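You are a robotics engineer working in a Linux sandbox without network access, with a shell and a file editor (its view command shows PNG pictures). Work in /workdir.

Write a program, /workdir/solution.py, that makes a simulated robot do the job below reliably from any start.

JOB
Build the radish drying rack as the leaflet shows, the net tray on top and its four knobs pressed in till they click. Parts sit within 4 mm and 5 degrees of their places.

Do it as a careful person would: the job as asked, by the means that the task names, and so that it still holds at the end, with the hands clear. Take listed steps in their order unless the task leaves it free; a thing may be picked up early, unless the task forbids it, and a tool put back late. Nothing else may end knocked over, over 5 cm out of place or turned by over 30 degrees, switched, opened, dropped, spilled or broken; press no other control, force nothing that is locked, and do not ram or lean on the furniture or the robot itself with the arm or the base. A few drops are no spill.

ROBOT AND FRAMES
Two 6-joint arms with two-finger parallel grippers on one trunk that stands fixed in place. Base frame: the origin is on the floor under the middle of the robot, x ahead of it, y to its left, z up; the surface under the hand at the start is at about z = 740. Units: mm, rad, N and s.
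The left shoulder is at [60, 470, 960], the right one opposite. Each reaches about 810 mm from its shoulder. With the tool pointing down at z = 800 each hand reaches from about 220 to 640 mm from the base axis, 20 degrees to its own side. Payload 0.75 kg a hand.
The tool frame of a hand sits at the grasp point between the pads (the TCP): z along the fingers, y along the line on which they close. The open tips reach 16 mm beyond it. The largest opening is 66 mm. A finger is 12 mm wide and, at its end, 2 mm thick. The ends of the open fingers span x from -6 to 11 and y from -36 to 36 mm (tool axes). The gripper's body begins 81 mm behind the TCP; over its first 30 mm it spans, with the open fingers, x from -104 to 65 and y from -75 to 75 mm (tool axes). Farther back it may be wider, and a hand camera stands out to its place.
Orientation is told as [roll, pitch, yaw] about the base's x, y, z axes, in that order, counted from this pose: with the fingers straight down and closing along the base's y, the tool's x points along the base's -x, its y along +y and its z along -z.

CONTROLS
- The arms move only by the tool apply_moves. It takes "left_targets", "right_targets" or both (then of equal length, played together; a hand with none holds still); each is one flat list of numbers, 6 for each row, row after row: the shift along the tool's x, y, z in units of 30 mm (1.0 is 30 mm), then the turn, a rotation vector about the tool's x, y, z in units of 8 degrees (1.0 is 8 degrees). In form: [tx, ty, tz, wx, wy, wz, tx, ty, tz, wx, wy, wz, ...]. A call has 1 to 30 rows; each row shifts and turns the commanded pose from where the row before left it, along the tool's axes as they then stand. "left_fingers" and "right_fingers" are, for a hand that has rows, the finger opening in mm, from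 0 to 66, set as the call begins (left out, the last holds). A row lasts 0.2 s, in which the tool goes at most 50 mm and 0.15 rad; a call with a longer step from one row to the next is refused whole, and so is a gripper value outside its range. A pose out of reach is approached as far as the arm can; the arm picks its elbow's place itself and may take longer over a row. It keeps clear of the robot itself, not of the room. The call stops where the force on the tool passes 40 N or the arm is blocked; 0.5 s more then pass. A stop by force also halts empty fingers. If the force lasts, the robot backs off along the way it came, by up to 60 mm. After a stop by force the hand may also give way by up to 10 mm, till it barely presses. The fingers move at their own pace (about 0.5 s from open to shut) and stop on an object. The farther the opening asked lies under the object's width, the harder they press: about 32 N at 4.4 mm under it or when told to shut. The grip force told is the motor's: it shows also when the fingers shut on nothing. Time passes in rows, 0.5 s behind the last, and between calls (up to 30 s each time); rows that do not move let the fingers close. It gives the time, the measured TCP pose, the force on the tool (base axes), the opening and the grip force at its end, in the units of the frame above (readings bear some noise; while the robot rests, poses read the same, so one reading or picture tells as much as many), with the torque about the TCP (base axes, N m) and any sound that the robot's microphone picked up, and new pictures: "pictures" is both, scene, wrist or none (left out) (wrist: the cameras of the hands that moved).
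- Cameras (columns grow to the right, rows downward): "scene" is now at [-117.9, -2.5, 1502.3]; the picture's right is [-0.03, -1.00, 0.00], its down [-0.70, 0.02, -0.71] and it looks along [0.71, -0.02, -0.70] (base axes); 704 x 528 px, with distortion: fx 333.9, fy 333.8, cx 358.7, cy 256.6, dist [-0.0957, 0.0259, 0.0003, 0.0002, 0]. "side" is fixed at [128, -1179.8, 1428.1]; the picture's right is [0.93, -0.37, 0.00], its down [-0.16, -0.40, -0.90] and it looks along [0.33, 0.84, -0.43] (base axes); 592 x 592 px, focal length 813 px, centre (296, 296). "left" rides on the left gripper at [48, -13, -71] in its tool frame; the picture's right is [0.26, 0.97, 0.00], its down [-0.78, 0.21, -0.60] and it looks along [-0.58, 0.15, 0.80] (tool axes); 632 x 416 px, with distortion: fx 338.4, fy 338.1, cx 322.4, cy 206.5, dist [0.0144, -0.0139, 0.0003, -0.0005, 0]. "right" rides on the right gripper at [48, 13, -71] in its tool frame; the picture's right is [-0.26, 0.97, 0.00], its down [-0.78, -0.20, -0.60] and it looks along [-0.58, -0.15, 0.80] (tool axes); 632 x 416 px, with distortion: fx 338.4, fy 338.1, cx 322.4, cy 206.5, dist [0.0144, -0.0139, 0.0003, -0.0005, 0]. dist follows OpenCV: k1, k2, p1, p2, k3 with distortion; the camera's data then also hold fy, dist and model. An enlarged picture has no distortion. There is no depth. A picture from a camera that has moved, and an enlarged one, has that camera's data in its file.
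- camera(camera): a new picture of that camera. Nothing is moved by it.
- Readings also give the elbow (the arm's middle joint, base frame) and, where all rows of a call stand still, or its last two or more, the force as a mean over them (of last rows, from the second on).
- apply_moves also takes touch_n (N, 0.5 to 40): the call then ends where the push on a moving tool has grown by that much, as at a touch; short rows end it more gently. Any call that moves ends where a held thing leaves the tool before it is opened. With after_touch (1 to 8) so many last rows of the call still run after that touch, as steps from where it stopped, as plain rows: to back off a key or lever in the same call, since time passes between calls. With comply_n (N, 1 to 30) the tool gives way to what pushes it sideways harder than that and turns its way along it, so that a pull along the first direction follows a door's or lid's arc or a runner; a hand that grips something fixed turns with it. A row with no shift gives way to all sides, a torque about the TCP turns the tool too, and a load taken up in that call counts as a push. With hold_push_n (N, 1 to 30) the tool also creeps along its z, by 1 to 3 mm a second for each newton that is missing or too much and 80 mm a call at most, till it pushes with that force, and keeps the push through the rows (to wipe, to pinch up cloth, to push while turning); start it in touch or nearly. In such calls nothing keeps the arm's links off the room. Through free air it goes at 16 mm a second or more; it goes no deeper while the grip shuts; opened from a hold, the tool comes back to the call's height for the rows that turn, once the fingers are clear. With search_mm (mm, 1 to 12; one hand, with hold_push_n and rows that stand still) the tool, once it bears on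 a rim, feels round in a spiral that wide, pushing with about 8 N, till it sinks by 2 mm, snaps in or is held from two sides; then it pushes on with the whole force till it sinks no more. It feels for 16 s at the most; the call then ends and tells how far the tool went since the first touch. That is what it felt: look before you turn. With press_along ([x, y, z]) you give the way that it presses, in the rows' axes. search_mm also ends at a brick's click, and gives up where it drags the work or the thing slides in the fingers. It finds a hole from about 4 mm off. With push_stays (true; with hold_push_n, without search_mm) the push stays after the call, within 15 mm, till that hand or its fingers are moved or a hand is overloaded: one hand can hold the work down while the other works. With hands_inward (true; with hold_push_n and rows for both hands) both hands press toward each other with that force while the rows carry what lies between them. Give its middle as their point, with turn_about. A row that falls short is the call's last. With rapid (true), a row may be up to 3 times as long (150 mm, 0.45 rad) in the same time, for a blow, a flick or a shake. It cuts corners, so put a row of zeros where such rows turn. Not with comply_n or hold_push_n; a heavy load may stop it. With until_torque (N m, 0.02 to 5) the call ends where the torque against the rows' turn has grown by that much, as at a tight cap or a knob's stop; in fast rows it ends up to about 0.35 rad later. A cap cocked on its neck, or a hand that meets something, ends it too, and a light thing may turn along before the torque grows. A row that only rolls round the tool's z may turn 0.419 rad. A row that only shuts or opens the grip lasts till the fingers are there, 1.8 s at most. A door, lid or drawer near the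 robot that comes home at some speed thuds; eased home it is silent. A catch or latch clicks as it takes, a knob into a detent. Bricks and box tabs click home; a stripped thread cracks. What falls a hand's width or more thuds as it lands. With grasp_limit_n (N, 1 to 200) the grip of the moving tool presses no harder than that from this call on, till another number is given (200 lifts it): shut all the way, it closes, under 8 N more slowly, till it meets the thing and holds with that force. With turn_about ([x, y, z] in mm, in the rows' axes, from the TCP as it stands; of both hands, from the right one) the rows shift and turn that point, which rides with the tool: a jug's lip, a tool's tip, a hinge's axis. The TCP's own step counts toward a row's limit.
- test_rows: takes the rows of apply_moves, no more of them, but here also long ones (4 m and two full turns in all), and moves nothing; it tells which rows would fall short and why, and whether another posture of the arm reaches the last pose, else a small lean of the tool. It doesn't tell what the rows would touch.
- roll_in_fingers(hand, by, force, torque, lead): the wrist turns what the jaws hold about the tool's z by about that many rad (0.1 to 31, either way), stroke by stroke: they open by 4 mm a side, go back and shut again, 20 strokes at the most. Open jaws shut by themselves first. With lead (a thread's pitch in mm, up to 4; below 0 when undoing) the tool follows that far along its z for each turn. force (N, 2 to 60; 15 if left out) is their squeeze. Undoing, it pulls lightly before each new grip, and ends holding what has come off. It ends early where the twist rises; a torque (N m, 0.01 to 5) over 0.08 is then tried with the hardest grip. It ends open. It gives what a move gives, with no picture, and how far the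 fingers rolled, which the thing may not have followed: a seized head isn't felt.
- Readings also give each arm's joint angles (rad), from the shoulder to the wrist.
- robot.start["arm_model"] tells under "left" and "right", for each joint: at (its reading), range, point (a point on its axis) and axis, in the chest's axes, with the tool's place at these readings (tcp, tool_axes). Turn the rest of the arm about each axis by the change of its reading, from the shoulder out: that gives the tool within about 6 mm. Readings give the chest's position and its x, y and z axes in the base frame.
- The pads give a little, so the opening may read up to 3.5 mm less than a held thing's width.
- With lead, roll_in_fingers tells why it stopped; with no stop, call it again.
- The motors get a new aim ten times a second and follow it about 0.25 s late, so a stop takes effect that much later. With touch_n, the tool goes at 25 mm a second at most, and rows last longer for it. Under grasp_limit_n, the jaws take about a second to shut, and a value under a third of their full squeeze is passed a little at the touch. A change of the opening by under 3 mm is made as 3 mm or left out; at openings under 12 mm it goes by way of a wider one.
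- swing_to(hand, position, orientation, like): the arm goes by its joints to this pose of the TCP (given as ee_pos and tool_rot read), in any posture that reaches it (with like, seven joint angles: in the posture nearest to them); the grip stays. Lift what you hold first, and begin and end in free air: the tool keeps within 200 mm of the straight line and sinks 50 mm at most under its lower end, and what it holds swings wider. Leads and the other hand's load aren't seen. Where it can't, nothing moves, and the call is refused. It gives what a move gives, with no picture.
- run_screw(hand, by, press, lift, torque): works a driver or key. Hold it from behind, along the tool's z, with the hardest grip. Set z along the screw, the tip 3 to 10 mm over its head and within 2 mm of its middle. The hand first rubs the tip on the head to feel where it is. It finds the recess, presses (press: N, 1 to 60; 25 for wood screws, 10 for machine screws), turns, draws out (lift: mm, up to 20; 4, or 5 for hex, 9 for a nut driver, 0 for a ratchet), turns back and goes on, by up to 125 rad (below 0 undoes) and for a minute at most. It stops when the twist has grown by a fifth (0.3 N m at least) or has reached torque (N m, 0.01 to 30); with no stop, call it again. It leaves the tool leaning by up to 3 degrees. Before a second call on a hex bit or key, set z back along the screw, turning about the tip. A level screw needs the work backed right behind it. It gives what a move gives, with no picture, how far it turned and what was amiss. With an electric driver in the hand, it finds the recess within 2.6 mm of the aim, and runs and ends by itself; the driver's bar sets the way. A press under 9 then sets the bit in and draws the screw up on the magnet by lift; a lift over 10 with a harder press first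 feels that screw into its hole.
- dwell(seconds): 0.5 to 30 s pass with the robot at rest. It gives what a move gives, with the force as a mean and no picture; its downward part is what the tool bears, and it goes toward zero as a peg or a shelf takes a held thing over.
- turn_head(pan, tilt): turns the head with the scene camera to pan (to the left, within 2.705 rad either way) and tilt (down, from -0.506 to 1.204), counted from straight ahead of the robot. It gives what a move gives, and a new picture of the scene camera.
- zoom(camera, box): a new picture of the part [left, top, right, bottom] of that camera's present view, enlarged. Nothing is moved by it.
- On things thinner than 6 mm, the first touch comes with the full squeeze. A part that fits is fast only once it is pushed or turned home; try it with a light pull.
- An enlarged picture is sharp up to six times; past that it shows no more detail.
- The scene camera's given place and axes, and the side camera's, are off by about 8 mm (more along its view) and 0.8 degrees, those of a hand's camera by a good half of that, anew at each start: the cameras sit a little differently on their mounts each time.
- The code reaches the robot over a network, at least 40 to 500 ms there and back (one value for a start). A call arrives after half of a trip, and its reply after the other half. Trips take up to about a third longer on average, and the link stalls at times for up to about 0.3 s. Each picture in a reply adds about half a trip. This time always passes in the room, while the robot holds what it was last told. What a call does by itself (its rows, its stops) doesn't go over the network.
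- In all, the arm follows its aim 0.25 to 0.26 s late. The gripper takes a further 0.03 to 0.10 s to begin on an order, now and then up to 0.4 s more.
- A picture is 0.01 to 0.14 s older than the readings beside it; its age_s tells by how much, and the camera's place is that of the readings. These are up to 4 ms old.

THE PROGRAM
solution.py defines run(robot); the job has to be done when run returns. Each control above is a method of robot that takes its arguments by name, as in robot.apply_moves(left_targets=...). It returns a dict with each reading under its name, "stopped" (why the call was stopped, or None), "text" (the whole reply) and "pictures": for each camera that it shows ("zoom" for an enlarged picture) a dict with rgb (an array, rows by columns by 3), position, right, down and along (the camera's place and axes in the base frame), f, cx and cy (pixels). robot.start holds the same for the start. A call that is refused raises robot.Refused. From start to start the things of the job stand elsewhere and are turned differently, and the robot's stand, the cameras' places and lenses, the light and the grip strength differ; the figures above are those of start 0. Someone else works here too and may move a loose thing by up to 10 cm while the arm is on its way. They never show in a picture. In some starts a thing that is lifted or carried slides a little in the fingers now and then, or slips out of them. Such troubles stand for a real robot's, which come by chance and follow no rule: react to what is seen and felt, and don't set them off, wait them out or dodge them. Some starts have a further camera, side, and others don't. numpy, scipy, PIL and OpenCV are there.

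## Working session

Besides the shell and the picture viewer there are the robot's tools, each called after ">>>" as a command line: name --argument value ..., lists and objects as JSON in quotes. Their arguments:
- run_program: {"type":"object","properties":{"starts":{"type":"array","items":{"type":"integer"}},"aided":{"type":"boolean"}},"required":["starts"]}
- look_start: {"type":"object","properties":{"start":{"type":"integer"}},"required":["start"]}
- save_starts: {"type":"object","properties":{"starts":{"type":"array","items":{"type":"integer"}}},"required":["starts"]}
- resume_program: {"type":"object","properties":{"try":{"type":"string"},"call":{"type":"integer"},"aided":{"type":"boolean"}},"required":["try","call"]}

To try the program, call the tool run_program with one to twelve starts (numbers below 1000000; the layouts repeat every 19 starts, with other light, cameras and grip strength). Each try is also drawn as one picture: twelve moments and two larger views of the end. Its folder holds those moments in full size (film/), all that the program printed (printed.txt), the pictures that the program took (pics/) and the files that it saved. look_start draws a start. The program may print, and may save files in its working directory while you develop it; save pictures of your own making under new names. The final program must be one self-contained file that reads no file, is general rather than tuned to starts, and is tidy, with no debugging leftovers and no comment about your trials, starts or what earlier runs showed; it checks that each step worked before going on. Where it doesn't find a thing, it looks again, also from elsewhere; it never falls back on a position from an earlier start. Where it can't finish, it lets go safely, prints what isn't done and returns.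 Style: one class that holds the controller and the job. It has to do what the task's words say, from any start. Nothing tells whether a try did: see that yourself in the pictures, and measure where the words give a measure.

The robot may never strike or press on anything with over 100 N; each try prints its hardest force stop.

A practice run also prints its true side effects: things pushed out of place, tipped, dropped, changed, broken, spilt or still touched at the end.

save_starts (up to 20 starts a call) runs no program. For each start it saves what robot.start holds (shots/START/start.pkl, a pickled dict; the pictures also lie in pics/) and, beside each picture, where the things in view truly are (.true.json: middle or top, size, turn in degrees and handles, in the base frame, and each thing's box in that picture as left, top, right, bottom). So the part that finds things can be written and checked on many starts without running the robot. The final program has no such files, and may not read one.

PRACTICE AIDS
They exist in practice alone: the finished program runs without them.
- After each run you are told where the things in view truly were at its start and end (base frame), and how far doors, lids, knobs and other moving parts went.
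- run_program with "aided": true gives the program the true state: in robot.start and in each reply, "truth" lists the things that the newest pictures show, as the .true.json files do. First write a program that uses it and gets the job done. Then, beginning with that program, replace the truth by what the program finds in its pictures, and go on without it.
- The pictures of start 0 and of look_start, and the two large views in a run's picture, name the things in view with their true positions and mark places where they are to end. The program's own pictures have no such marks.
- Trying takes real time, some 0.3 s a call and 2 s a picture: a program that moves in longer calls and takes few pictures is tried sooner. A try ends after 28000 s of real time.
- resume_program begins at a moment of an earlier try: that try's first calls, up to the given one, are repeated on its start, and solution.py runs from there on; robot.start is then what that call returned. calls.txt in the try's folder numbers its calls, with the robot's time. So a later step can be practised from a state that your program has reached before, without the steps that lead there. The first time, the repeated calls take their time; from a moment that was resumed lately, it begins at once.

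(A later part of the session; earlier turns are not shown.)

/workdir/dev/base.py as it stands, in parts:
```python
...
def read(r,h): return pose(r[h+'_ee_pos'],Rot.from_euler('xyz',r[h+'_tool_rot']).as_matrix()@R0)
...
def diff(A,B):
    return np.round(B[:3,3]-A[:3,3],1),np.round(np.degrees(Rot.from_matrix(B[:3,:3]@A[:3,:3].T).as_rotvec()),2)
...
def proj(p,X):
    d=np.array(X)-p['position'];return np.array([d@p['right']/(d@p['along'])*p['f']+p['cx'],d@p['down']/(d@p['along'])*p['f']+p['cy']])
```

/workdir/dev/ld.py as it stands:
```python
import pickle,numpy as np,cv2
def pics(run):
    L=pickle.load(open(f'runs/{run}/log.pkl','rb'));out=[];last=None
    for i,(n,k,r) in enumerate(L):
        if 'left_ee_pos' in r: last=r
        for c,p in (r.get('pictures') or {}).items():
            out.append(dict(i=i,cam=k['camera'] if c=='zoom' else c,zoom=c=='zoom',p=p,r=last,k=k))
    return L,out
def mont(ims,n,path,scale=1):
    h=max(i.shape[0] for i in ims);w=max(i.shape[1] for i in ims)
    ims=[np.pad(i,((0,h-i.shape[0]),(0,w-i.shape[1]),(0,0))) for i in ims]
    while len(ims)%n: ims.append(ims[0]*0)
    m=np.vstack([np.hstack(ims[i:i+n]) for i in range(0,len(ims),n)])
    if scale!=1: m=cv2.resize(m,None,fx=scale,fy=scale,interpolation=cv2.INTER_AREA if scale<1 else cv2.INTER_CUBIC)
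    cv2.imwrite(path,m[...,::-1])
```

View /workdir/my/a.png

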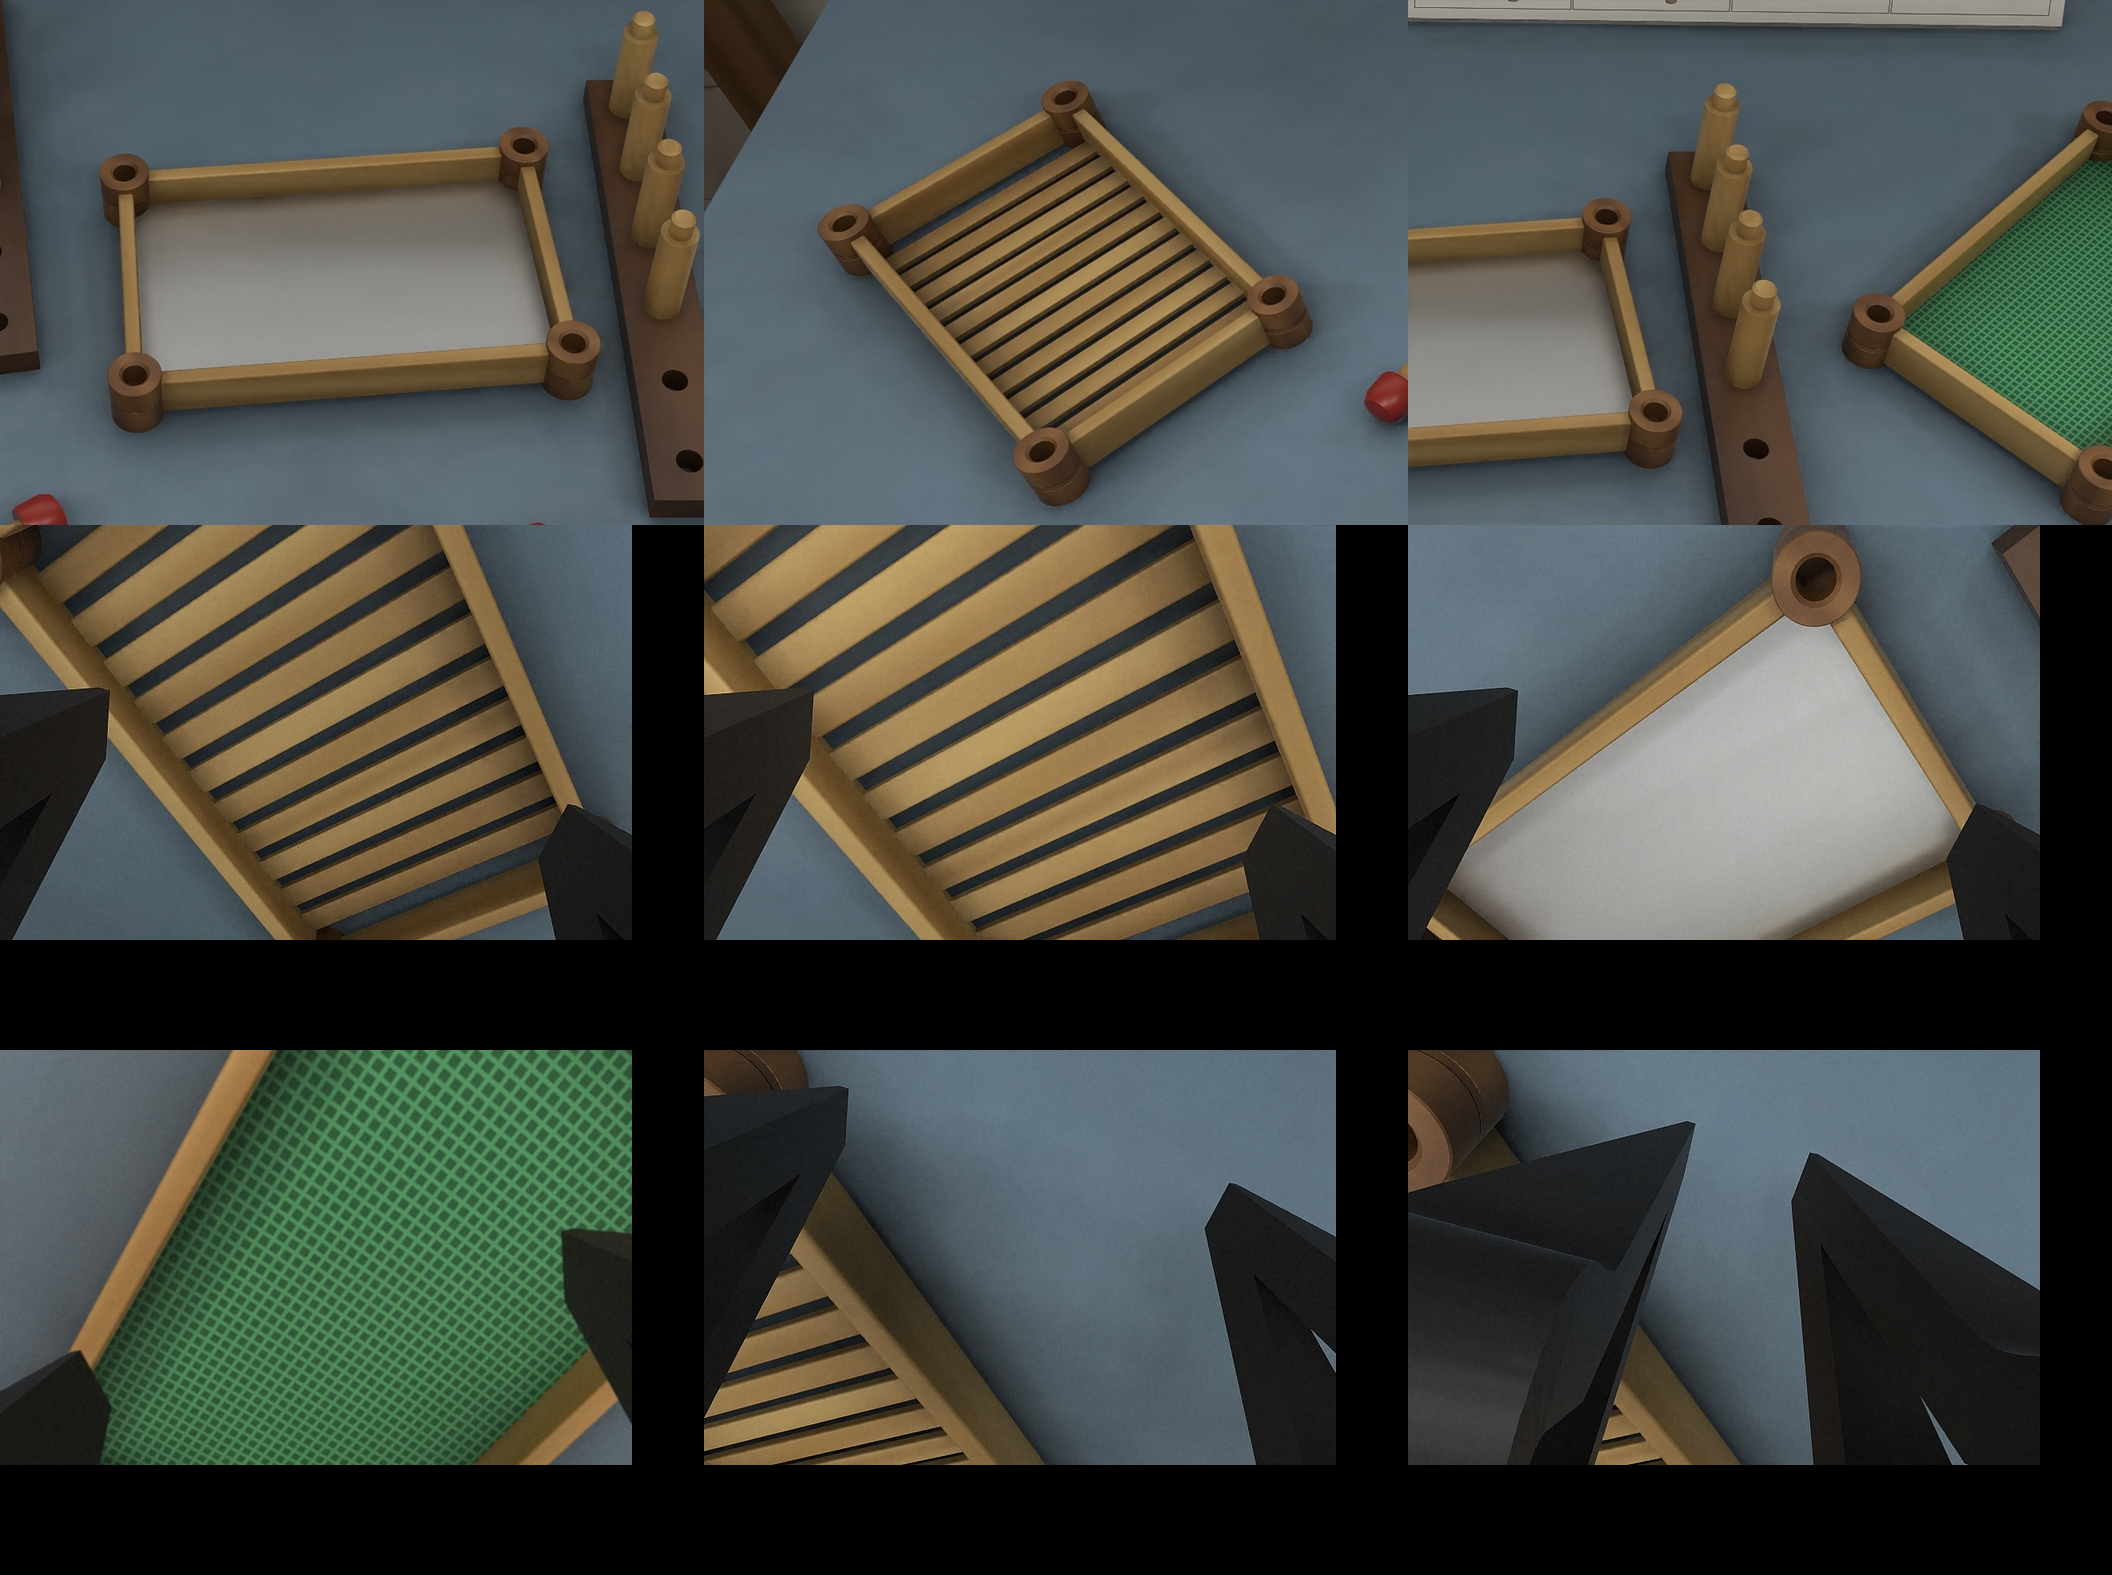

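```bash
cd /workdir; mkdir -p src; cat > src/a_geometry.py <<'E'
# ---------------------------------------------------------------- poses

UP = np.array([0.0, 0.0, 1.0])
TOOL_DOWN = np.diag([-1.0, 1.0, -1.0])


def pose(place=(0, 0, 0), turn=None):
    """A 4 x 4 pose from a place and a rotation matrix."""
    T = np.eye(4)
    T[:3, 3] = place
    if turn is not None:
        T[:3, :3] = turn
    return T


def inverse(T):
    return pose(-T[:3, :3].T @ T[:3, 3], T[:3, :3].T)


def carry(T, points):
    """Points of the frame T, told in the frame that T is told in."""
    return np.asarray(points, float) @ T[:3, :3].T + T[:3, 3]


def rotation(vector):
    return cv2.Rodrigues(np.asarray(vector, float))[0]


def rotation_vector(R):
    return Rotation.from_matrix(R).as_rotvec()


def about_z(angle):
    c, s = np.cos(angle), np.sin(angle)
    return np.array([[c, -s, 0], [s, c, 0], [0, 0, 1]])


def about_y(angle):
    c, s = np.cos(angle), np.sin(angle)
    return np.array([[c, 0, s], [0, 1, 0], [-s, 0, c]])


def twist(step):
    """The pose for a shift and a rotation vector."""
    return pose(step[:3], rotation(step[3:]))


def untwist(T):
    return np.r_[T[:3, 3], rotation_vector(T[:3, :3])]


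def shifted(T, by):
    return pose(T[:3, 3] + by, T[:3, :3])


def unit(v):
    return v / np.maximum(np.linalg.norm(v, axis=-1, keepdims=True), 1e-9)


def wrap(angle):
    return (angle + np.pi) % (2 * np.pi) - np.pi


def bearing(v):
    return np.arctan2(v[1], v[0])


def angle_between(a, b):
    """In degrees."""
    return np.degrees(np.arccos(np.clip(unit(a) @ unit(b), -1, 1)))


def spread(shift, turn):
    """Six standard deviations from millimetres and degrees (one number or three each)."""
    return np.r_[np.ones(3) * shift, np.radians(np.ones(3) * turn)] + 1e-6


def frame(T, parent=None, shape=None, **more):
    """A node of the scene: a pose in its parent's frame, and perhaps a shape."""
    return SimpleNamespace(T=T, parent=parent, shape=shape, **more)


def world(node):
    return node.T if node.parent is None else world(node.parent) @ node.T


def lineage(node):
    return [] if node is None else [node] + lineage(node.parent)


def attach(node, parent):
    """Hangs a node on another parent without moving it."""
    T = world(node)
    node.parent, node.T = parent, T if parent is None else inverse(world(parent)) @ T


E
cat > src/b_shapes.py <<'E'
# ---------------------------------------------------------------- shapes

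TABLE, BAMBOO, BROWN, BOARD, HOLE, METAL, NET, RED, DARK = range(9)
COLOURS = np.array([(95, 118, 135), (175, 140, 85), (135, 90, 60), (88, 60, 48), (42, 24, 14),
                    (160, 160, 158), (55, 115, 70), (155, 40, 35), (36, 36, 36)], float)


def lathe(profile, x=0.0, y=0.0):
    """Bands of a turned solid; the profile's (radius, z, material) run upward along its outside."""
    return [(x, y, r0, z0, r1, z1, m) for (r0, z0, m), (r1, z1, _) in zip(profile, profile[1:])]


def hull(corners, material):
    """A convex solid: its face planes, its edges and its material."""
    corners = np.array(corners, float)
    solid = ConvexHull(corners)
    planes, edges = solid.equations, []
    for face, neighbours in enumerate(solid.neighbors):
        for k, other in enumerate(neighbours):
            if other > face and planes[face, :3] @ planes[other, :3] < 0.99:
                edges.append(corners[np.delete(solid.simplices[face], k)])
    return np.unique(planes.round(6), axis=0), np.array(edges), material


def block(xs, ys, zs, material):
    return hull(list(itertools.product(xs, ys, zs)), material)


def shape(bands=(), hulls=(), hidden=()):
    """A shape of turned bands and convex solids; the hidden solids cover but give no edges."""
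    bands = np.array(bands, float).reshape(-1, 7)
    rings = np.unique(np.r_[bands[:, :4], bands[:, [0, 1, 4, 5]]], axis=0)
    rings = rings[rings[:, 2] > 0]
    solids = list(hulls) + list(hidden)
    rim = np.c_[rings[:, 2], rings[:, 2], 0 * rings[:, 2]]
    extent = np.concatenate([rings[:, [0, 1, 3]] - rim, rings[:, [0, 1, 3]] + rim]
                            + [edges.reshape(-1, 3) for _, edges, _ in solids])
    lines = np.concatenate([np.zeros((0, 2, 3))] + [edges for _, edges, _ in hulls])
    return SimpleNamespace(bands=bands, rings=rings, lines=lines, solids=solids,
                           low=extent.min(0), high=extent.max(0))


def cast_shape(form, origin, rays):
    """Distance, material and normal where unit rays from origin first meet a shape."""
    count = len(rays)
    reach, material, normal = np.full(count, np.inf), np.zeros(count, int), np.zeros((count, 3))
    every = np.arange(count)

    def take(t, m, n):
        nearer = t < reach
        reach[nearer], material[nearer], normal[nearer] = t[nearer], m[nearer], n[nearer]

    if len(form.bands):
        x, y, r0, z0, r1, z1, kind = form.bands.T
        ox, oy, oz = origin[0] - x, origin[1] - y, origin[2] - z0
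        dx, dy, dz = rays[:, :1], rays[:, 1:2], rays[:, 2:]
        flat = z0 == z1
        slope = (r1 - r0) / np.where(flat, 1, z1 - z0)
        radius = r0 + slope * oz
        a = dx * dx + dy * dy - (slope * dz) ** 2
        b = ox * dx + oy * dy - radius * slope * dz
        root = np.sqrt(b * b - a * (ox * ox + oy * oy - radius ** 2))
        t = np.where(flat, -oz / dz, (-b - np.sign(z1 - z0) * root) / a)
        px, py = ox + t * dx, oy + t * dy
        r = np.hypot(px, py)
        share = np.where(flat, (r - r0) / (r1 - r0), (oz + t * dz) / (z1 - z0))
        t = np.where((t > 0) & (share >= 0) & (share <= 1), t, np.inf)
        k = t.argmin(1)
        out = (z1 - z0)[k] / r[every, k]
        take(t[every, k], kind[k].astype(int),
             unit(np.c_[px[every, k] * out, py[every, k] * out, (r0 - r1)[k]]))
    for planes, _, kind in form.solids:
        rate = rays @ planes[:, :3].T
        t = -(planes[:, :3] @ origin + planes[:, 3]) / rate
        entries = np.where(rate < 0, t, -np.inf)
        k = entries.argmax(1)
        entry = entries[every, k]
        hit = (entry > 0) & (entry < np.where(rate > 0, t, np.inf).min(1))
        take(np.where(hit, entry, np.inf), np.full(count, kind), planes[k, :3])
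    return reach, material, normal


def cast(things, origin, rays):
    """As cast_shape for a whole scene on the table; also tells which thing is met (-1: none)."""
    with np.errstate(all="ignore"):
        reach = np.where(rays[:, 2] < 0, (TABLE_Z - 3 - origin[2]) / rays[:, 2], 1e6)
        material, normal = np.full(len(rays), TABLE), np.tile(UP, (len(rays), 1))
        owner = np.full(len(rays), -1)
        for number, thing in enumerate(things):
            T, form = world(thing), thing.shape
            start, local = carry(inverse(T), origin), rays @ T[:3, :3]
            a, b = (form.low - 0.1 - start) / local, (form.high + 0.1 - start) / local
            near = np.flatnonzero(np.maximum(np.minimum(a, b).max(1), 0) < np.maximum(a, b).min(1))
            if len(near):
                t, m, n = cast_shape(form, start, local[near])
                nearer = t < np.where(owner[near] < 0, np.inf, reach[near])
                k = near[nearer]
                reach[k], material[k], owner[k] = t[nearer], m[nearer], number
                normal[k] = n[nearer] @ T[:3, :3].T
    return reach, material, normal, owner


def outline(form, eye, pitch):
    """Points and tangents along a shape's edges and silhouettes, pitch radians apart for the eye."""
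    x, y, r0, z0, r1, z1, _ = form.bands[form.bands[:, 3] < form.bands[:, 5]].T
    ex, ey = eye[0] - x, eye[1] - y
    cosine = (r0 + (r1 - r0) / (z1 - z0) * (eye[2] - z0)) / np.maximum(np.hypot(ex, ey), 1e-6)
    lines = [form.lines]
    for side in (1, -1):
        phi = np.arctan2(ey, ex) + side * np.arccos(np.clip(cosine, -1, 1))
        ends = [np.c_[x + r * np.cos(phi), y + r * np.sin(phi), z] for r, z in ((r0, z0), (r1, z1))]
        lines.append(np.stack(ends, 1)[np.abs(cosine) < 1])
    points, tangents = [np.zeros((0, 3))], [np.zeros((0, 3))]
    for a, b in np.concatenate(lines):
        count = int(round(np.linalg.norm(b - a) / (pitch * np.linalg.norm((a + b) / 2 - eye))))
        points.append(a + np.outer((np.arange(count) + 0.5) / max(count, 1), b - a))
        tangents.append(np.tile(unit(b - a), (count, 1)))
    for x, y, r, z in form.rings:
        count = max(6, int(3 * np.pi * r / (pitch * np.linalg.norm(eye - (x, y, z)))))
        phi = (np.arange(count) + 0.3) * 2 * np.pi / count
        points.append(np.c_[x + r * np.cos(phi), y + r * np.sin(phi), np.full(count, z)])
        tangents.append(np.c_[-np.sin(phi), np.cos(phi), np.zeros(count)])
    return np.concatenate(points), np.concatenate(tangents)


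E
cat > src/c_vision.py <<'E'
# ---------------------------------------------------------------- pictures

TINT = np.array([[1 / 6, 1 / 6, 1 / 6], [1, -1, 0], [0, 1, -1]], np.float32)


def tint(rgb):
    """Log brightness and two log colour ratios: steps in these hardly depend on the light."""
    return np.log(np.asarray(rgb, np.float32) + 8) @ TINT.T


def make_view(picture, camera):
    """A picture without distortion, with its lens, taken from the node camera."""
    f, cx, cy = picture["f"], picture["cx"] - 0.5, picture["cy"] - 0.5
    rgb = np.ascontiguousarray(picture["rgb"])
    lens = np.array([[f, 0, cx], [0, f, cy], [0, 0, 1]])
    if picture.get("dist") is not None:
        raw = np.array([[f, 0, cx], [0, picture.get("fy", f), cy], [0, 0, 1]])
        rgb = cv2.undistort(rgb, raw, np.asarray(picture["dist"], float), None, lens)
    rgb = cv2.GaussianBlur(rgb.astype(np.float32), (0, 0), 0.6)
    return SimpleNamespace(rgb=rgb, f=f, centre=np.array([cx, cy]), camera=camera,
                           size=np.array(rgb.shape[1::-1]))


def camera_pose(picture):
    axes = np.column_stack([picture["right"], picture["down"], picture["along"]])
    return pose(picture["position"], Rotation.from_matrix(axes).as_matrix())


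def project(view, points):
    """Pixels of points in the base frame; what lies behind the camera falls far outside."""
    local = carry(inverse(world(view.camera)), points)
    pixels = view.centre + view.f * local[..., :2] / np.maximum(local[..., 2:], 1e-3)
    return np.where(local[..., 2:] > 5, pixels, -1e4)


def sight_rays(view, pixels):
    local = np.c_[(pixels - view.centre) / view.f, np.ones(len(pixels))]
    return unit(local @ world(view.camera)[:3, :3].T)


def inside(view, pixels, margin=3):
    return np.all((pixels > margin) & (pixels < view.size - 1 - margin), axis=-1)


def sample(image, pixels):
    """Values of an image at a two-dimensional array of pixels."""
    return cv2.remap(image, pixels.astype(np.float32), None, cv2.INTER_LINEAR,
                     borderMode=cv2.BORDER_REPLICATE)


def visible_edges(view, things, wanted, pitch=6):
    """For each wanted thing, the edge points that should show in a view and the step across each."""
    eye = world(view.camera)[:3, 3]
    found = []
    for thing in wanted:
        T = world(thing)
        points, tangents = outline(thing.shape, carry(inverse(T), eye), pitch / view.f)
        pixels = project(view, carry(T, points))
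        keep = inside(view, pixels)
        if keep.any():
            along = unit(project(view, carry(T, (points + 0.1 * tangents)[keep])) - pixels[keep])
            found.append((thing, points[keep], pixels[keep], along[:, ::-1] * (1, -1),
                          np.linalg.norm(carry(T, points[keep]) - eye, axis=1)))
    if not found:
        return []
    pixels, across, distance = (np.concatenate([f[k] for f in found]) for k in (2, 3, 4))
    clear = cast(things, eye, sight_rays(view, pixels))[0] > distance - 1.0
    sides = np.concatenate([pixels[clear] + k * across[clear] for k in (-1.6, 1.6, -0.4, 0.4)])
    _, material, normal, _ = cast(things, eye, sight_rays(view, sides))
    looks = tint(COLOURS[material] * (0.62 + 0.38 * normal[:, 2:].clip(0, 1))).reshape(4, -1, 3)
    steps = np.zeros((len(pixels), 3), np.float32)
    step = looks[1] - looks[0]
    alone = np.linalg.norm(looks[3] - looks[2] - step, axis=1) < 0.1 + 0.25 * np.linalg.norm(step, axis=1)
    steps[clear] = step * alone[:, None]
    groups, first = [], 0
    for thing, points, _, normals, _ in found:
        step = steps[first:first + len(points)]
        first += len(points)
        keep = np.linalg.norm(step, axis=1) > 0.16
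        if keep.any():
            groups.append(SimpleNamespace(view=view, thing=thing, points=points[keep],
                                          across=normals[keep], step=step[keep]))
    return groups


def edge_pixels(group):
    return project(group.view, carry(world(group.thing), group.points))


def find_edges(group, reach):
    """Looks across each edge for its step, up to reach pixels off; sets where, and how surely."""
    pixels, count = edge_pixels(group), len(group.points)
    offsets = np.arange(-reach - 3, reach + 4)
    along = group.across[:, None, ::-1] * (1, -1)
    line = pixels[:, None] + offsets[:, None] * group.across[:, None]
    profile = sum(sample(group.view.rgb, line + k * along) for k in (-1.5, 0, 1.5)) / 3
    looks, size = tint(profile), np.linalg.norm(group.step, axis=1)[:, None]
    change = (looks[:, 4:] + looks[:, 3:-1] - looks[:, 1:-3] - looks[:, :-4]) / 2
    match = np.einsum("nsc,nc->ns", change, group.step) / size
    score = match * (match / np.maximum(np.linalg.norm(change, axis=2), 1e-6)).clip(0) ** 2 / size
    peak = (score[:, 1:-1] >= score[:, :-2]) & (score[:, 1:-1] >= score[:, 2:])
    score = np.minimum(score[:, 1:-1] * peak, 0.7) / 0.7
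    best = (score * (1 - 0.5 * np.abs(offsets[3:-3]) / (reach + 1))).argmax(1)
    every = np.arange(count)
    window = profile[every[:, None], best[:, None] + np.arange(7)]
    slope = np.einsum("nsc,nc->ns", np.diff(window, axis=1), window[:, 5] - window[:, 1])
    slope = (slope - 0.3 * slope[:, 1:5].max(1, keepdims=True)).clip(0) * (0, 1, 1, 1, 1, 0)
    offset = offsets[best + 3] + slope @ (np.arange(6) - 2.5) / np.maximum(slope.sum(1), 1e-6)
    group.found = pixels + offset[:, None] * group.across
    group.weight = np.where(score[every, best] > 0.25, score[every, best], 0) * inside(group.view, group.found)


def edge_motion(group, nodes):
    """How the edge pixels move with a small twist of each node: points x 2 x 6 per node."""
    camera = world(group.view.camera)
    points = carry(world(group.thing), group.points)
    x, y, z = carry(inverse(camera), points).T
    lens = np.stack([np.c_[1 / z, 0 * z, -x / z ** 2], np.c_[0 * z, 1 / z, -y / z ** 2]], 1)
    lens = group.view.f * lens @ camera[:3, :3].T
    motion = np.zeros((len(points), 2, 6 * len(nodes)))
    for k, node in enumerate(nodes):
        sign = (any(node is n for n in lineage(group.thing))
                - any(node is n for n in lineage(group.view.camera)))
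        if sign:
            T = world(node)
            shift = sign * lens @ T[:3, :3]
            motion[:, :, 6 * k:6 * k + 3] = shift
            motion[:, :, 6 * k + 3:6 * k + 6] = np.cross(carry(inverse(T), points)[:, None], shift)
    return motion


def edge_gaps(group):
    return np.einsum("nc,nc->n", group.found - edge_pixels(group), group.across)


def likely_steps(groups, nodes, sigma, count=3):
    """Searches the nodes' doubt for the twists that lay the most edges on steps in the pictures."""
    skip = max(1, sum(len(g.points) for g in groups) // 250)
    motion = np.concatenate([edge_motion(g, nodes)[::skip] for g in groups]) * sigma
    _, strength, ways = np.linalg.svd(motion.reshape(-1, len(sigma)), full_matrices=False)
    strength = strength[:3] / np.sqrt(len(motion))
    if strength[0] < 2:
        return [np.zeros(len(sigma))]
    cell = max(2.5, (np.prod(np.maximum(5 * strength, 2.5)) / 6000) ** (1 / 3))
    axes = [np.arange(-int(2.6 * s / cell), int(2.6 * s / cell) + 1) * cell / max(s, 1e-6) for s in strength]
    grid = np.array(list(itertools.product(*axes)))
    grid = grid[np.linalg.norm(grid, axis=1) < 3.0]
    shifts = np.einsum("nck,gk->ngc", motion @ ways[:3].T, grid)
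    score, first, blurred = np.zeros(len(grid)), 0, {}
    for g in groups:
        if id(g.view) not in blurred:
            blurred[id(g.view)] = tint(cv2.GaussianBlur(g.view.rgb, (0, 0), cell / 2.5))
        pixels, step, across = edge_pixels(g)[::skip], g.step[::skip], g.across[::skip, None]
        at = pixels[:, None] + shifts[first:first + len(pixels)]
        first += len(pixels)
        change = (sample(blurred[id(g.view)], at + cell * across)
                  - sample(blurred[id(g.view)], at - cell * across))
        size = np.linalg.norm(step, axis=1)[:, None]
        match = np.einsum("ngc,nc->ng", change, step) / size
        score += (match / np.maximum(0.6 * size, np.linalg.norm(change, axis=2))).clip(0).__pow__(2).sum(0)
    score *= 1 - 0.02 * (grid ** 2).sum(1)
    steps = []
    while len(steps) < count and score.max() > 0:
        best = score.argmax()
        steps.append(grid[best] @ ways[:3] * sigma)
        apart = np.linalg.norm((grid - grid[best]) * strength, axis=1) > 3 * cell
        score = score * apart * (score > 0.75 * score[best])
    return steps or [np.zeros(len(sigma))]


def refine(groups, nodes, priors, sigma, reaches):
    """Draws the nodes' poses onto the edges found, with ever shorter reach."""
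    information = np.eye(len(sigma))
    for reach in reaches:
        for group in groups:
            find_edges(group, reach)
        slopes = np.concatenate([np.einsum("nck,nc->nk", edge_motion(g, nodes), g.across) for g in groups])
        slopes *= sigma
        sure = np.concatenate([g.weight for g in groups])
        gaps = np.concatenate([edge_gaps(g) for g in groups])
        off = np.concatenate([untwist(inverse(prior) @ n.T) for n, prior in zip(nodes, priors)]) / sigma
        step = np.zeros(len(sigma))
        for scale in (0.6, 0.4, 0.3, 0.3):
            weight = sure / (1 + ((gaps - slopes @ step) / (scale * reach)) ** 2) ** 2 / (1 + reach / 2) ** 2
            information = slopes.T @ (weight[:, None] * slopes) + np.eye(len(sigma))
            step = np.linalg.solve(information, slopes.T @ (weight * gaps) - off)
        for k, node in enumerate(nodes):
            node.T = node.T @ twist((step * sigma)[6 * k:6 * k + 6])
    return np.sqrt(np.diag(np.linalg.inv(information))) * sigma


def agreement(groups, thing=None):
    """The share of a thing's (or all) edge points that lie on edges found, and their number."""
    good = [(g.weight > 0) & (np.abs(edge_gaps(g)) < 1.3) for g in groups if thing is None or g.thing is thing]
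    good = np.concatenate(good + [np.zeros(0, bool)])
    return (good.mean() if len(good) else 0.0), len(good)


def fit(views, things, free, wanted=None, search=True):
    """Moves the free nodes, pairs of node and spread, till the wanted things lie on the pictures.

    Gives the edges with what was found for them, and the doubt that is left for each node.
    """
    nodes, sigma = [node for node, _ in free], np.concatenate([s for _, s in free])
    priors = [node.T for node in nodes]

    def edges(pitch):
        return [g for v in views for g in visible_edges(v, things, things if wanted is None else wanted, pitch)]

    groups = edges(10)
    if not groups:
        return [], sigma.reshape(-1, 6)
    results = []
    for step in likely_steps(groups, nodes, sigma) if search else [0 * sigma]:
        for k, node in enumerate(nodes):
            node.T = priors[k] @ twist(step[6 * k:6 * k + 6])
        refine(groups, nodes, priors, sigma, (10, 7, 4, 3))
        results.append((agreement(groups)[0], [node.T for node in nodes]))
    for node, T in zip(nodes, max(results, key=lambda result: result[0])[1]):
        node.T = T
    groups = edges(6)
    if not groups:
        return [], sigma.reshape(-1, 6)
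    return groups, refine(groups, nodes, priors, sigma, (5, 3, 2, 2)).reshape(-1, 6)


E
cat > dev/vis.py <<'E'
import itertools,time,sys,json,glob,pickle
from types import SimpleNamespace
import numpy as np,cv2
from scipy.spatial import ConvexHull
from scipy.spatial.transform import Rotation
TABLE_Z=740.
for f in ('a_geometry','b_shapes','c_vision'): exec(open(f'/workdir/src/{f}.py').read())
np.set_printoptions(precision=2,suppress=True,linewidth=170)
G=dict(sx=110,sy=68,R=13.5,H=32,rc=7.7,rh=6.2,ch=1.5,wt=3.2,w0=3,w1=29,fz=7,sp=18,sw=7,sz0=4,sz1=7,
  pr=9.5,pl=58,gr=6,gl=12,gc=1.5,bx=142,by=20,bh=16,bp=48,br=6.3,kr=12,kl=21,k0=9.5,k1=8.5,ka=4,kb=14)
def tray(kind,g=G):
    g=SimpleNamespace(**g)
    prof=[(0,0,BROWN),(g.R,0,BROWN),(g.R,g.H,BROWN),(g.rc,g.H,BROWN),(g.rh,g.H-g.ch,HOLE),(g.rh,g.H-13,HOLE),(0,g.H-13,HOLE)]
    bands=[b for x in (-g.sx,g.sx) for y in (-g.sy,g.sy) for b in lathe(prof,x,y)]
    walls=[block((-g.sx+9,g.sx-9),(y-g.wt,y+g.wt),(g.w0,g.w1),BAMBOO) for y in (-g.sy,g.sy)]+[block((x-g.wt,x+g.wt),(-g.sy+9,g.sy-9),(g.w0,g.w1),BAMBOO) for x in (-g.sx,g.sx)]
    if kind=='slatted': fl=[block((k*g.sp-g.sw,k*g.sp+g.sw),(-g.sy+g.wt,g.sy-g.wt),(g.sz0,g.sz1),BAMBOO) for k in range(-5,6)]
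    else: fl=[block((-g.sx+g.wt,g.sx-g.wt),(-g.sy+g.wt,g.sy-g.wt),(g.fz-1,g.fz),METAL if kind=='drip' else NET)]
    return shape(bands,walls+fl)
def post(g=G):
    g=SimpleNamespace(**g);h=g.pl/2
    pr=[(0,-h-g.gl),(g.gr-g.gc,-h-g.gl),(g.gr,-h-g.gl+g.gc),(g.gr,-h),(g.pr,-h),(g.pr,h),(g.gr,h),(g.gr,h+g.gl-g.gc),(g.gr-g.gc,h+g.gl),(0,h+g.gl)]
    return shape(lathe([(r,z,BAMBOO) for r,z in pr]))
def knob(g=G):
    g=SimpleNamespace(**g)
    return shape(lathe([(0,-g.gl,BAMBOO),(g.gr-g.gc,-g.gl,BAMBOO),(g.gr,g.gc-g.gl,BAMBOO),(g.gr,0,RED),(g.k0,0,RED),(g.kr,g.ka,RED),(g.kr,g.kb,RED),(g.k1,g.kl,RED),(0,g.kl,RED)]))
def board(g=G):
    g=SimpleNamespace(**g)
    return shape([b for k in range(6) for b in lathe([(g.br,g.bh+.05,HOLE),(0,g.bh+.05,HOLE)],(k-2.5)*g.bp,0)],[block((-g.bx,g.bx),(-g.by,g.by),(0,g.bh),BOARD)])
def truth_things(T):
    out=[];seen=set()
    for t in T:
        c=np.array(t['centre']);a=np.radians(t['yaw']);n=t['name']
        if (n,tuple(c)) in seen: continue
        seen.add((n,tuple(c)))
        if 'tray' in n: k=n.split()[0];out.append(frame(pose(c-[0,0,16],about_z(a)),shape=tray(k),kind=k))
        elif 'knob' in n:
            R=about_z(a)@about_y(np.pi/2);out.append(frame(pose(c-4.5*R[:,2],R),shape=knob(),kind='knob'))
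    P=np.array(sorted({tuple(t['centre']) for t in T if 'post' in t['name']}));dy=[o for o in out if o.kind=='drip'][0].T[1,3]
    for side in (P[P[:,1]>dy],P[P[:,1]<dy]):
        d=unit(side[-1]-side[0]);c=side.mean(0)-48*d
        b=frame(pose([c[0],c[1],740],about_z(bearing(d))),shape=board(),kind='board');out.append(b)
        for k in range(2,6): out.append(frame(pose([(k-2.5)*48,0,45]),b,post(),kind='post'))
    return out
def draw(view,groups,scale=2):
    im=cv2.resize(view.rgb.clip(0,255).astype(np.uint8),None,fx=scale,fy=scale,interpolation=cv2.INTER_CUBIC)
    for g in groups:
        if g.view is not view: continue
        ok=(g.weight>0)&(np.abs(edge_gaps(g))<1.3) if hasattr(g,'weight') else np.ones(len(g.points),bool)
        for p,o in zip(edge_pixels(g),ok):
            cv2.circle(im,tuple(int(x) for x in np.round(((p+.5)*scale-.5)*16)),16 if scale<3 else 24,(0,255,0) if o else (255,0,255),-1,cv2.LINE_AA,4)
    return im
E
cat > dev/t1.py <<'E'
import sys; sys.path.insert(0,'dev')
from vis import *
from ld import pics,mont
L,P=pics('005_start2')
th=truth_things(L[3][2]['truth'])
cam=frame(camera_pose(P[5]['p']))
V=[make_view(x['p'],cam) for x in P[5:11]]
t=time.time();T0=cam.T
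gs,d=fit(V,th,[(cam,spread(8,.8))]);print(time.time()-t,agreement(gs),untwist(inverse(T0)@cam.T))
free=[(cam,spread(8,.8))]+[(o,spread((1,1,.1),(.05,.05,1)) if o.kind!='knob' else spread(1,3)) for o in th if o.parent is None]
gs,d=fit(V,th,free,search=False);print(time.time()-t,agreement(gs))
for o in th: print(o.kind,agreement(gs,o),world(o)[:3,3])
mont([draw(V[i],gs,1.5) for i in (0,1,4,5)],2,'my/a.png')
E
python3 dev/t1.py
```

```text
1.2226805686950684 (np.float64(0.675937812009699), 7011) [ 7.59 -2.57  3.31  0.    0.    0.01]
2.1342546939849854 (np.float64(0.7464244851258581), 6992)
drip (np.float64(0.7715477293790547), 2158) [486.69 -50.53 739.99]
slatted (np.float64(0.5650190114068441), 1315) [485.08 441.73 740.  ]
net (np.float64(0.7683946488294314), 1196) [ 514.98 -419.2   740.  ]
knob (np.float64(0.09302325581395349), 43) [396.19 160.31 752.01]
knob (np.float64(0.13157894736842105), 76) [ 319.5  -136.96  752.04]
knob (np.float64(0.23529411764705882), 51) [402.95 246.01 751.96]
knob (np.float64(0.22549019607843138), 102) [338.17  97.49 751.87]
board (np.float64(0.9977426636568849), 443) [573.92 147.22 740.  ]
post (np.float64(0.8495575221238938), 113) [550.21 143.46 785.  ]
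post (np.float64(0.8108108108108109), 74) [597.62 150.97 785.  ]
post (np.float64(0.8260869565217391), 69) [645.03 158.48 785.  ]
post (np.float64(0.8157894736842105), 76) [692.44 166.   785.  ]
board (np.float64(0.9319852941176471), 544) [ 487.2  -217.88  740.01]
post (np.float64(0.8973214285714286), 224) [ 463.2  -217.63  785.01]
post (np.float64(0.8181818181818182), 176) [ 511.2  -218.12  785.01]
post (np.float64(0.8333333333333334), 168) [ 559.19 -218.61  785.01]
post (np.float64(0.8170731707317073), 164) [ 607.19 -219.1   785.02]
```

View /workdir/my/a.png

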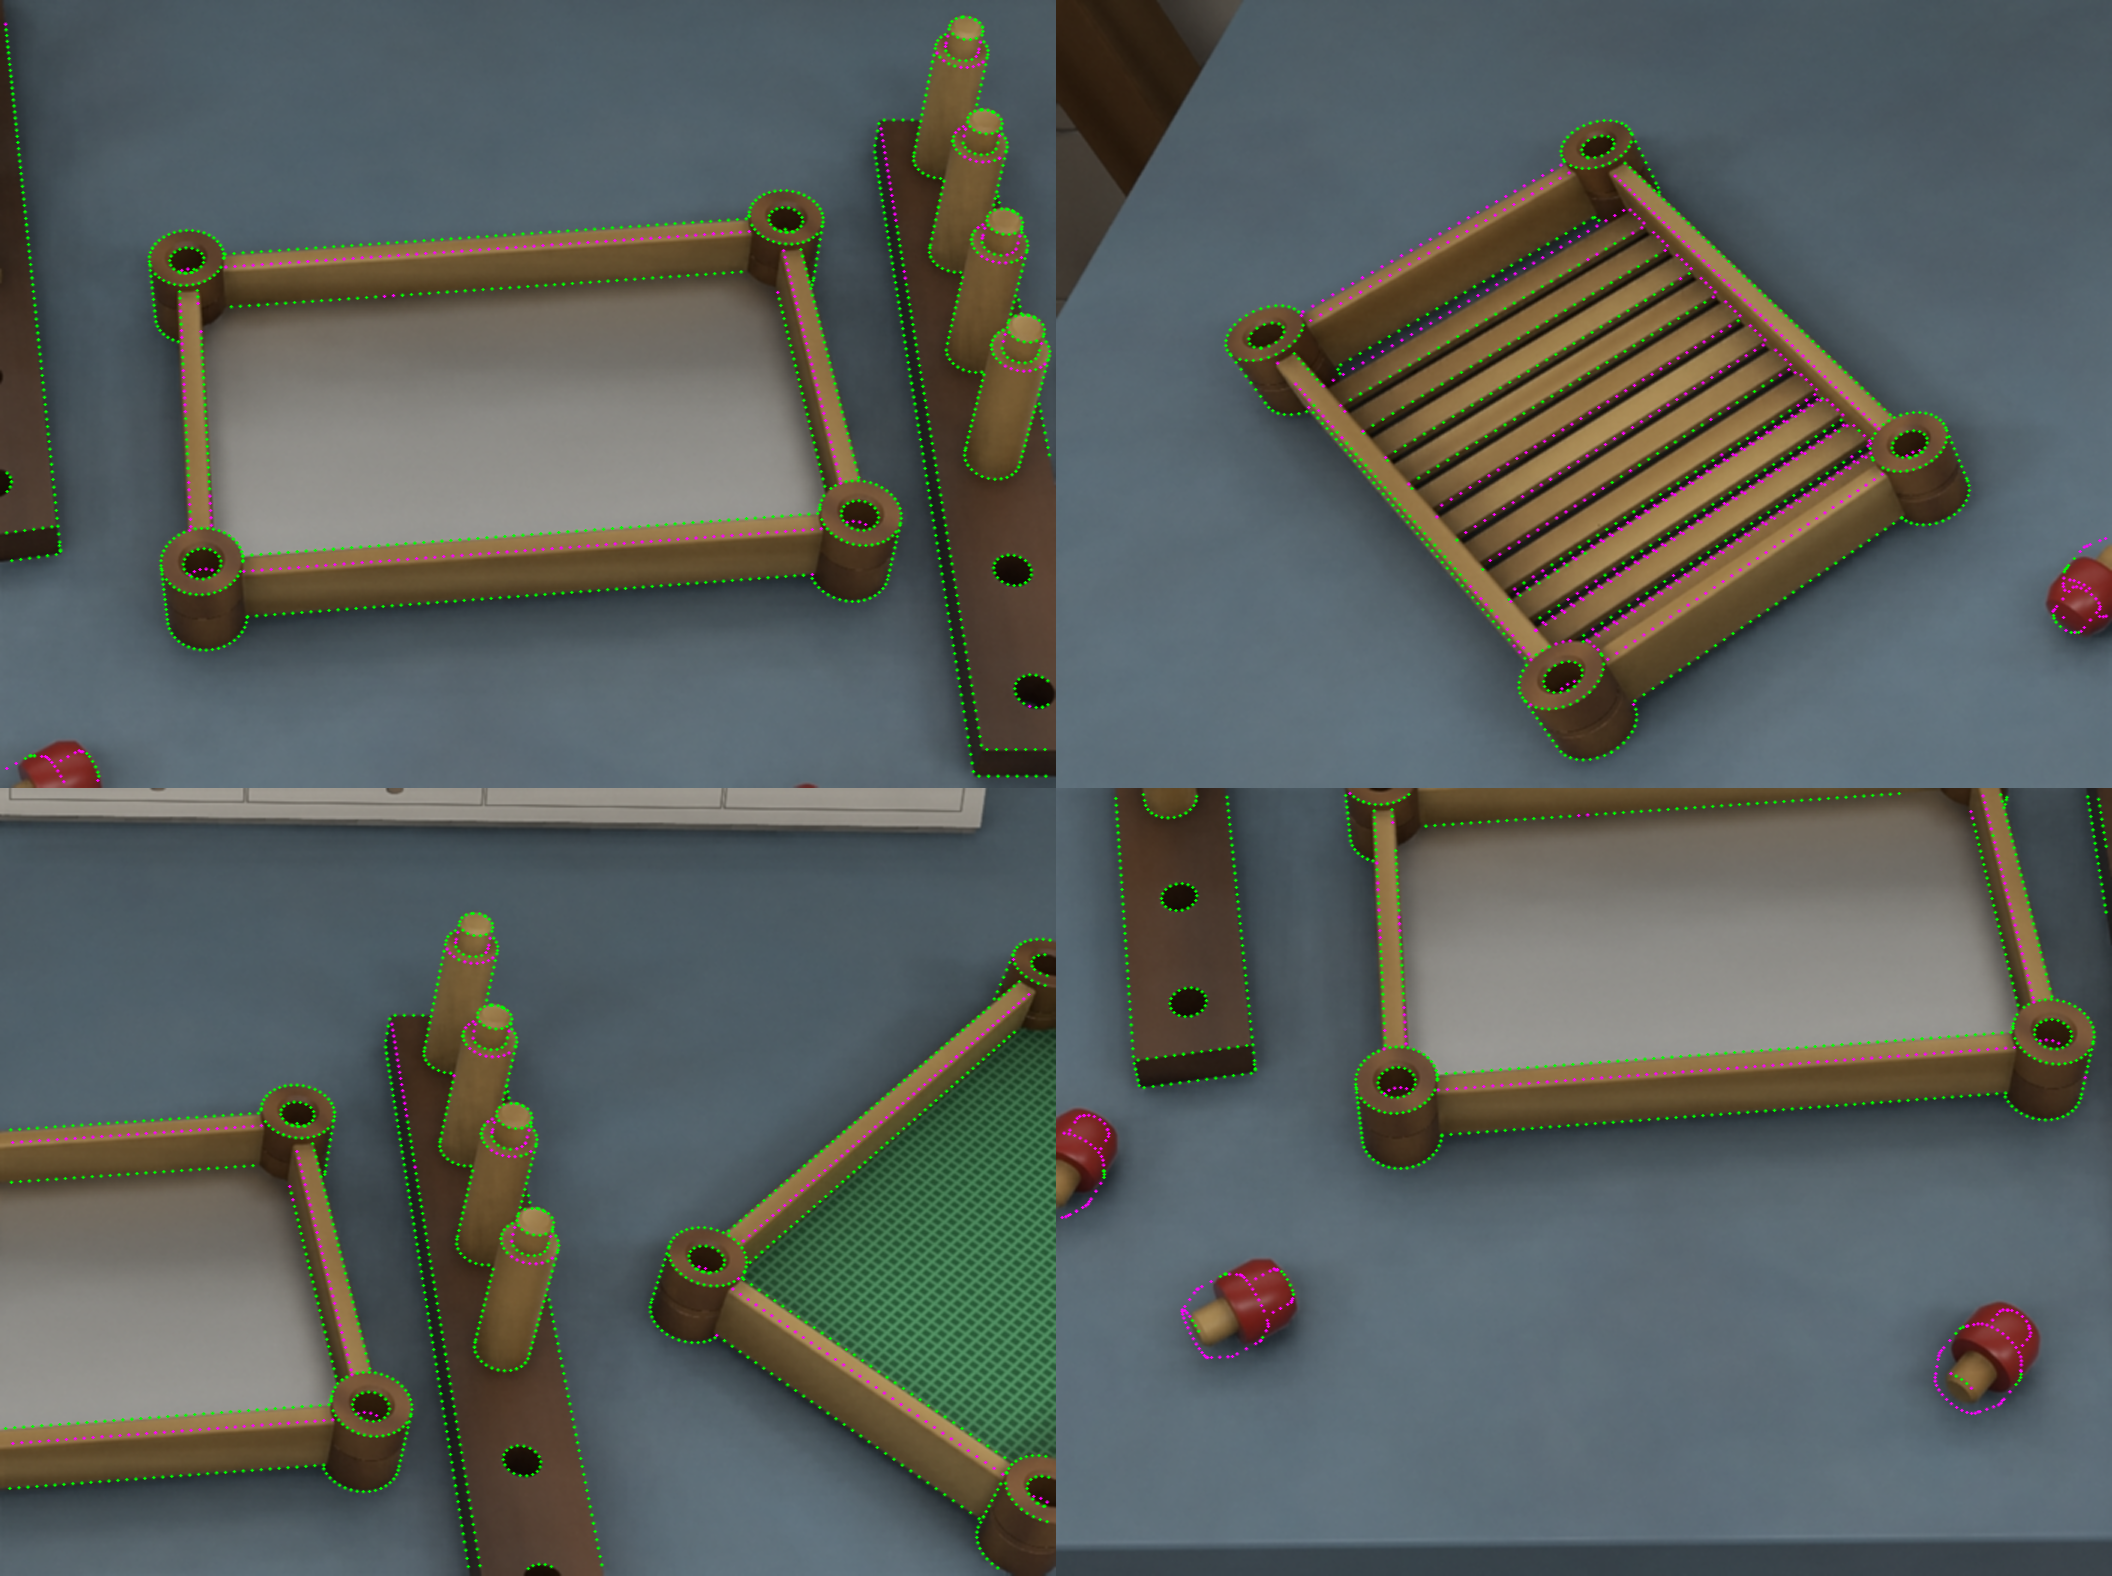

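```bash
cd /workdir; sed -i 's/R=about_z(a)@about_y(np.pi\/2)/R=about_z(a)@about_y(-np.pi\/2)/' dev/vis.py; cat > dev/t2.py <<'E'
import sys; sys.path.insert(0,'dev')
from vis import *
from ld import pics,mont
import base
L,P=pics('005_start2')
ims=[]
for j in (71,74,75,78):
    x=P[j];h=x['cam'];M=inverse(base.read(x['r'],h))@camera_pose(x['p'])
    print(j,x['r'][h+'_gripper_width'],M[:3].T.round(4).tolist(),x['p']['f'],x['p']['cx'],x['p']['cy'])
    im=(255*(x['p']['rgb']/255.)**0.6).astype(np.uint8)
    im=cv2.resize(im,None,fx=1.5,fy=1.5)
    for u in range(0,632,50): cv2.line(im,(int(u*1.5),0),(int(u*1.5),8),(255,255,0));cv2.putText(im,str(u),(int(u*1.5),22),0,.4,(255,255,0))
    for u in range(0,416,50): cv2.line(im,(0,int(u*1.5)),(8,int(u*1.5)),(255,255,0));cv2.putText(im,str(u),(10,int(u*1.5)),0,.4,(255,255,0))
    ims.append(im)
mont(ims,2,'my/a.png')
for s in (0,1,2,5,9):
    st=pickle.load(open(f'shots/{s}/start.pkl','rb'))
    for h in ('left','right'):
        M=inverse(base.read(st,h))@camera_pose(st['pictures'][h]);print(s,h,M[:3,3],M[:3,2].round(4),M[:3,0].round(4),st['pictures'][h]['f'],st['pictures'][h]['cx'],st['pictures'][h]['cy'])
E
python3 dev/t2.py
```

```text
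71 66.1 [[-0.2548, 0.967, -0.0003], [-0.7752, -0.2045, -0.5977], [-0.578, -0.152, 0.8017], [47.885, 12.7291, -69.9658]] 335.9 322.0 206.1
74 35.1 [[-0.2549, 0.967, 0.0001], [-0.7763, -0.2047, -0.5962], [-0.5765, -0.152, 0.8028], [47.7479, 12.8299, -70.0605]] 335.9 322.0 206.1
75 20.0 [[-0.2549, 0.967, 0.0001], [-0.7763, -0.2046, -0.5962], [-0.5765, -0.152, 0.8028], [47.7479, 12.8299, -70.0605]] 335.9 322.0 206.1
78 0.0 [[-0.255, 0.967, -0.0002], [-0.7761, -0.2048, -0.5964], [-0.5767, -0.1519, 0.8027], [47.7442, 12.6327, -70.3623]] 335.9 322.0 206.1
0 left [ 49.31 -12.65 -69.78] [-0.58  0.15  0.8 ] [ 0.26  0.97 -0.  ] 338.4 322.4 206.5
0 right [ 47.92  12.95 -70.45] [-0.58 -0.15  0.8 ] [-0.26  0.97  0.  ] 338.4 322.4 206.5
1 left [ 47.54 -12.7  -68.21] [-0.58  0.15  0.8 ] [ 0.26  0.97 -0.  ] 338.4 322.4 206.5
1 right [ 47.97  12.69 -70.3 ] [-0.58 -0.15  0.8 ] [-0.26  0.97  0.  ] 338.4 322.4 206.5
2 left [ 48.57 -12.26 -69.97] [-0.58  0.15  0.8 ] [ 0.26  0.97 -0.  ] 338.4 322.4 206.5
2 right [ 47.97  12.83 -70.6 ] [-0.58 -0.15  0.8 ] [-0.26  0.97  0.  ] 338.4 322.4 206.5
5 left [ 47.45 -12.27 -70.01] [-0.58  0.15  0.8 ] [0.26 0.97 0.  ] 338.4 322.4 206.5
5 right [ 47.91  12.51 -70.2 ] [-0.58 -0.15  0.8 ] [-0.26  0.97 -0.  ] 338.4 322.4 206.5
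9 left [ 48.57 -13.64 -70.1 ] [-0.58  0.15  0.8 ] [ 0.26  0.97 -0.  ] 338.4 322.4 206.5
9 right [ 47.86  12.89 -70.23] [-0.58 -0.15  0.8 ] [-0.26  0.97  0.  ] 338.4 322.4 206.5
```

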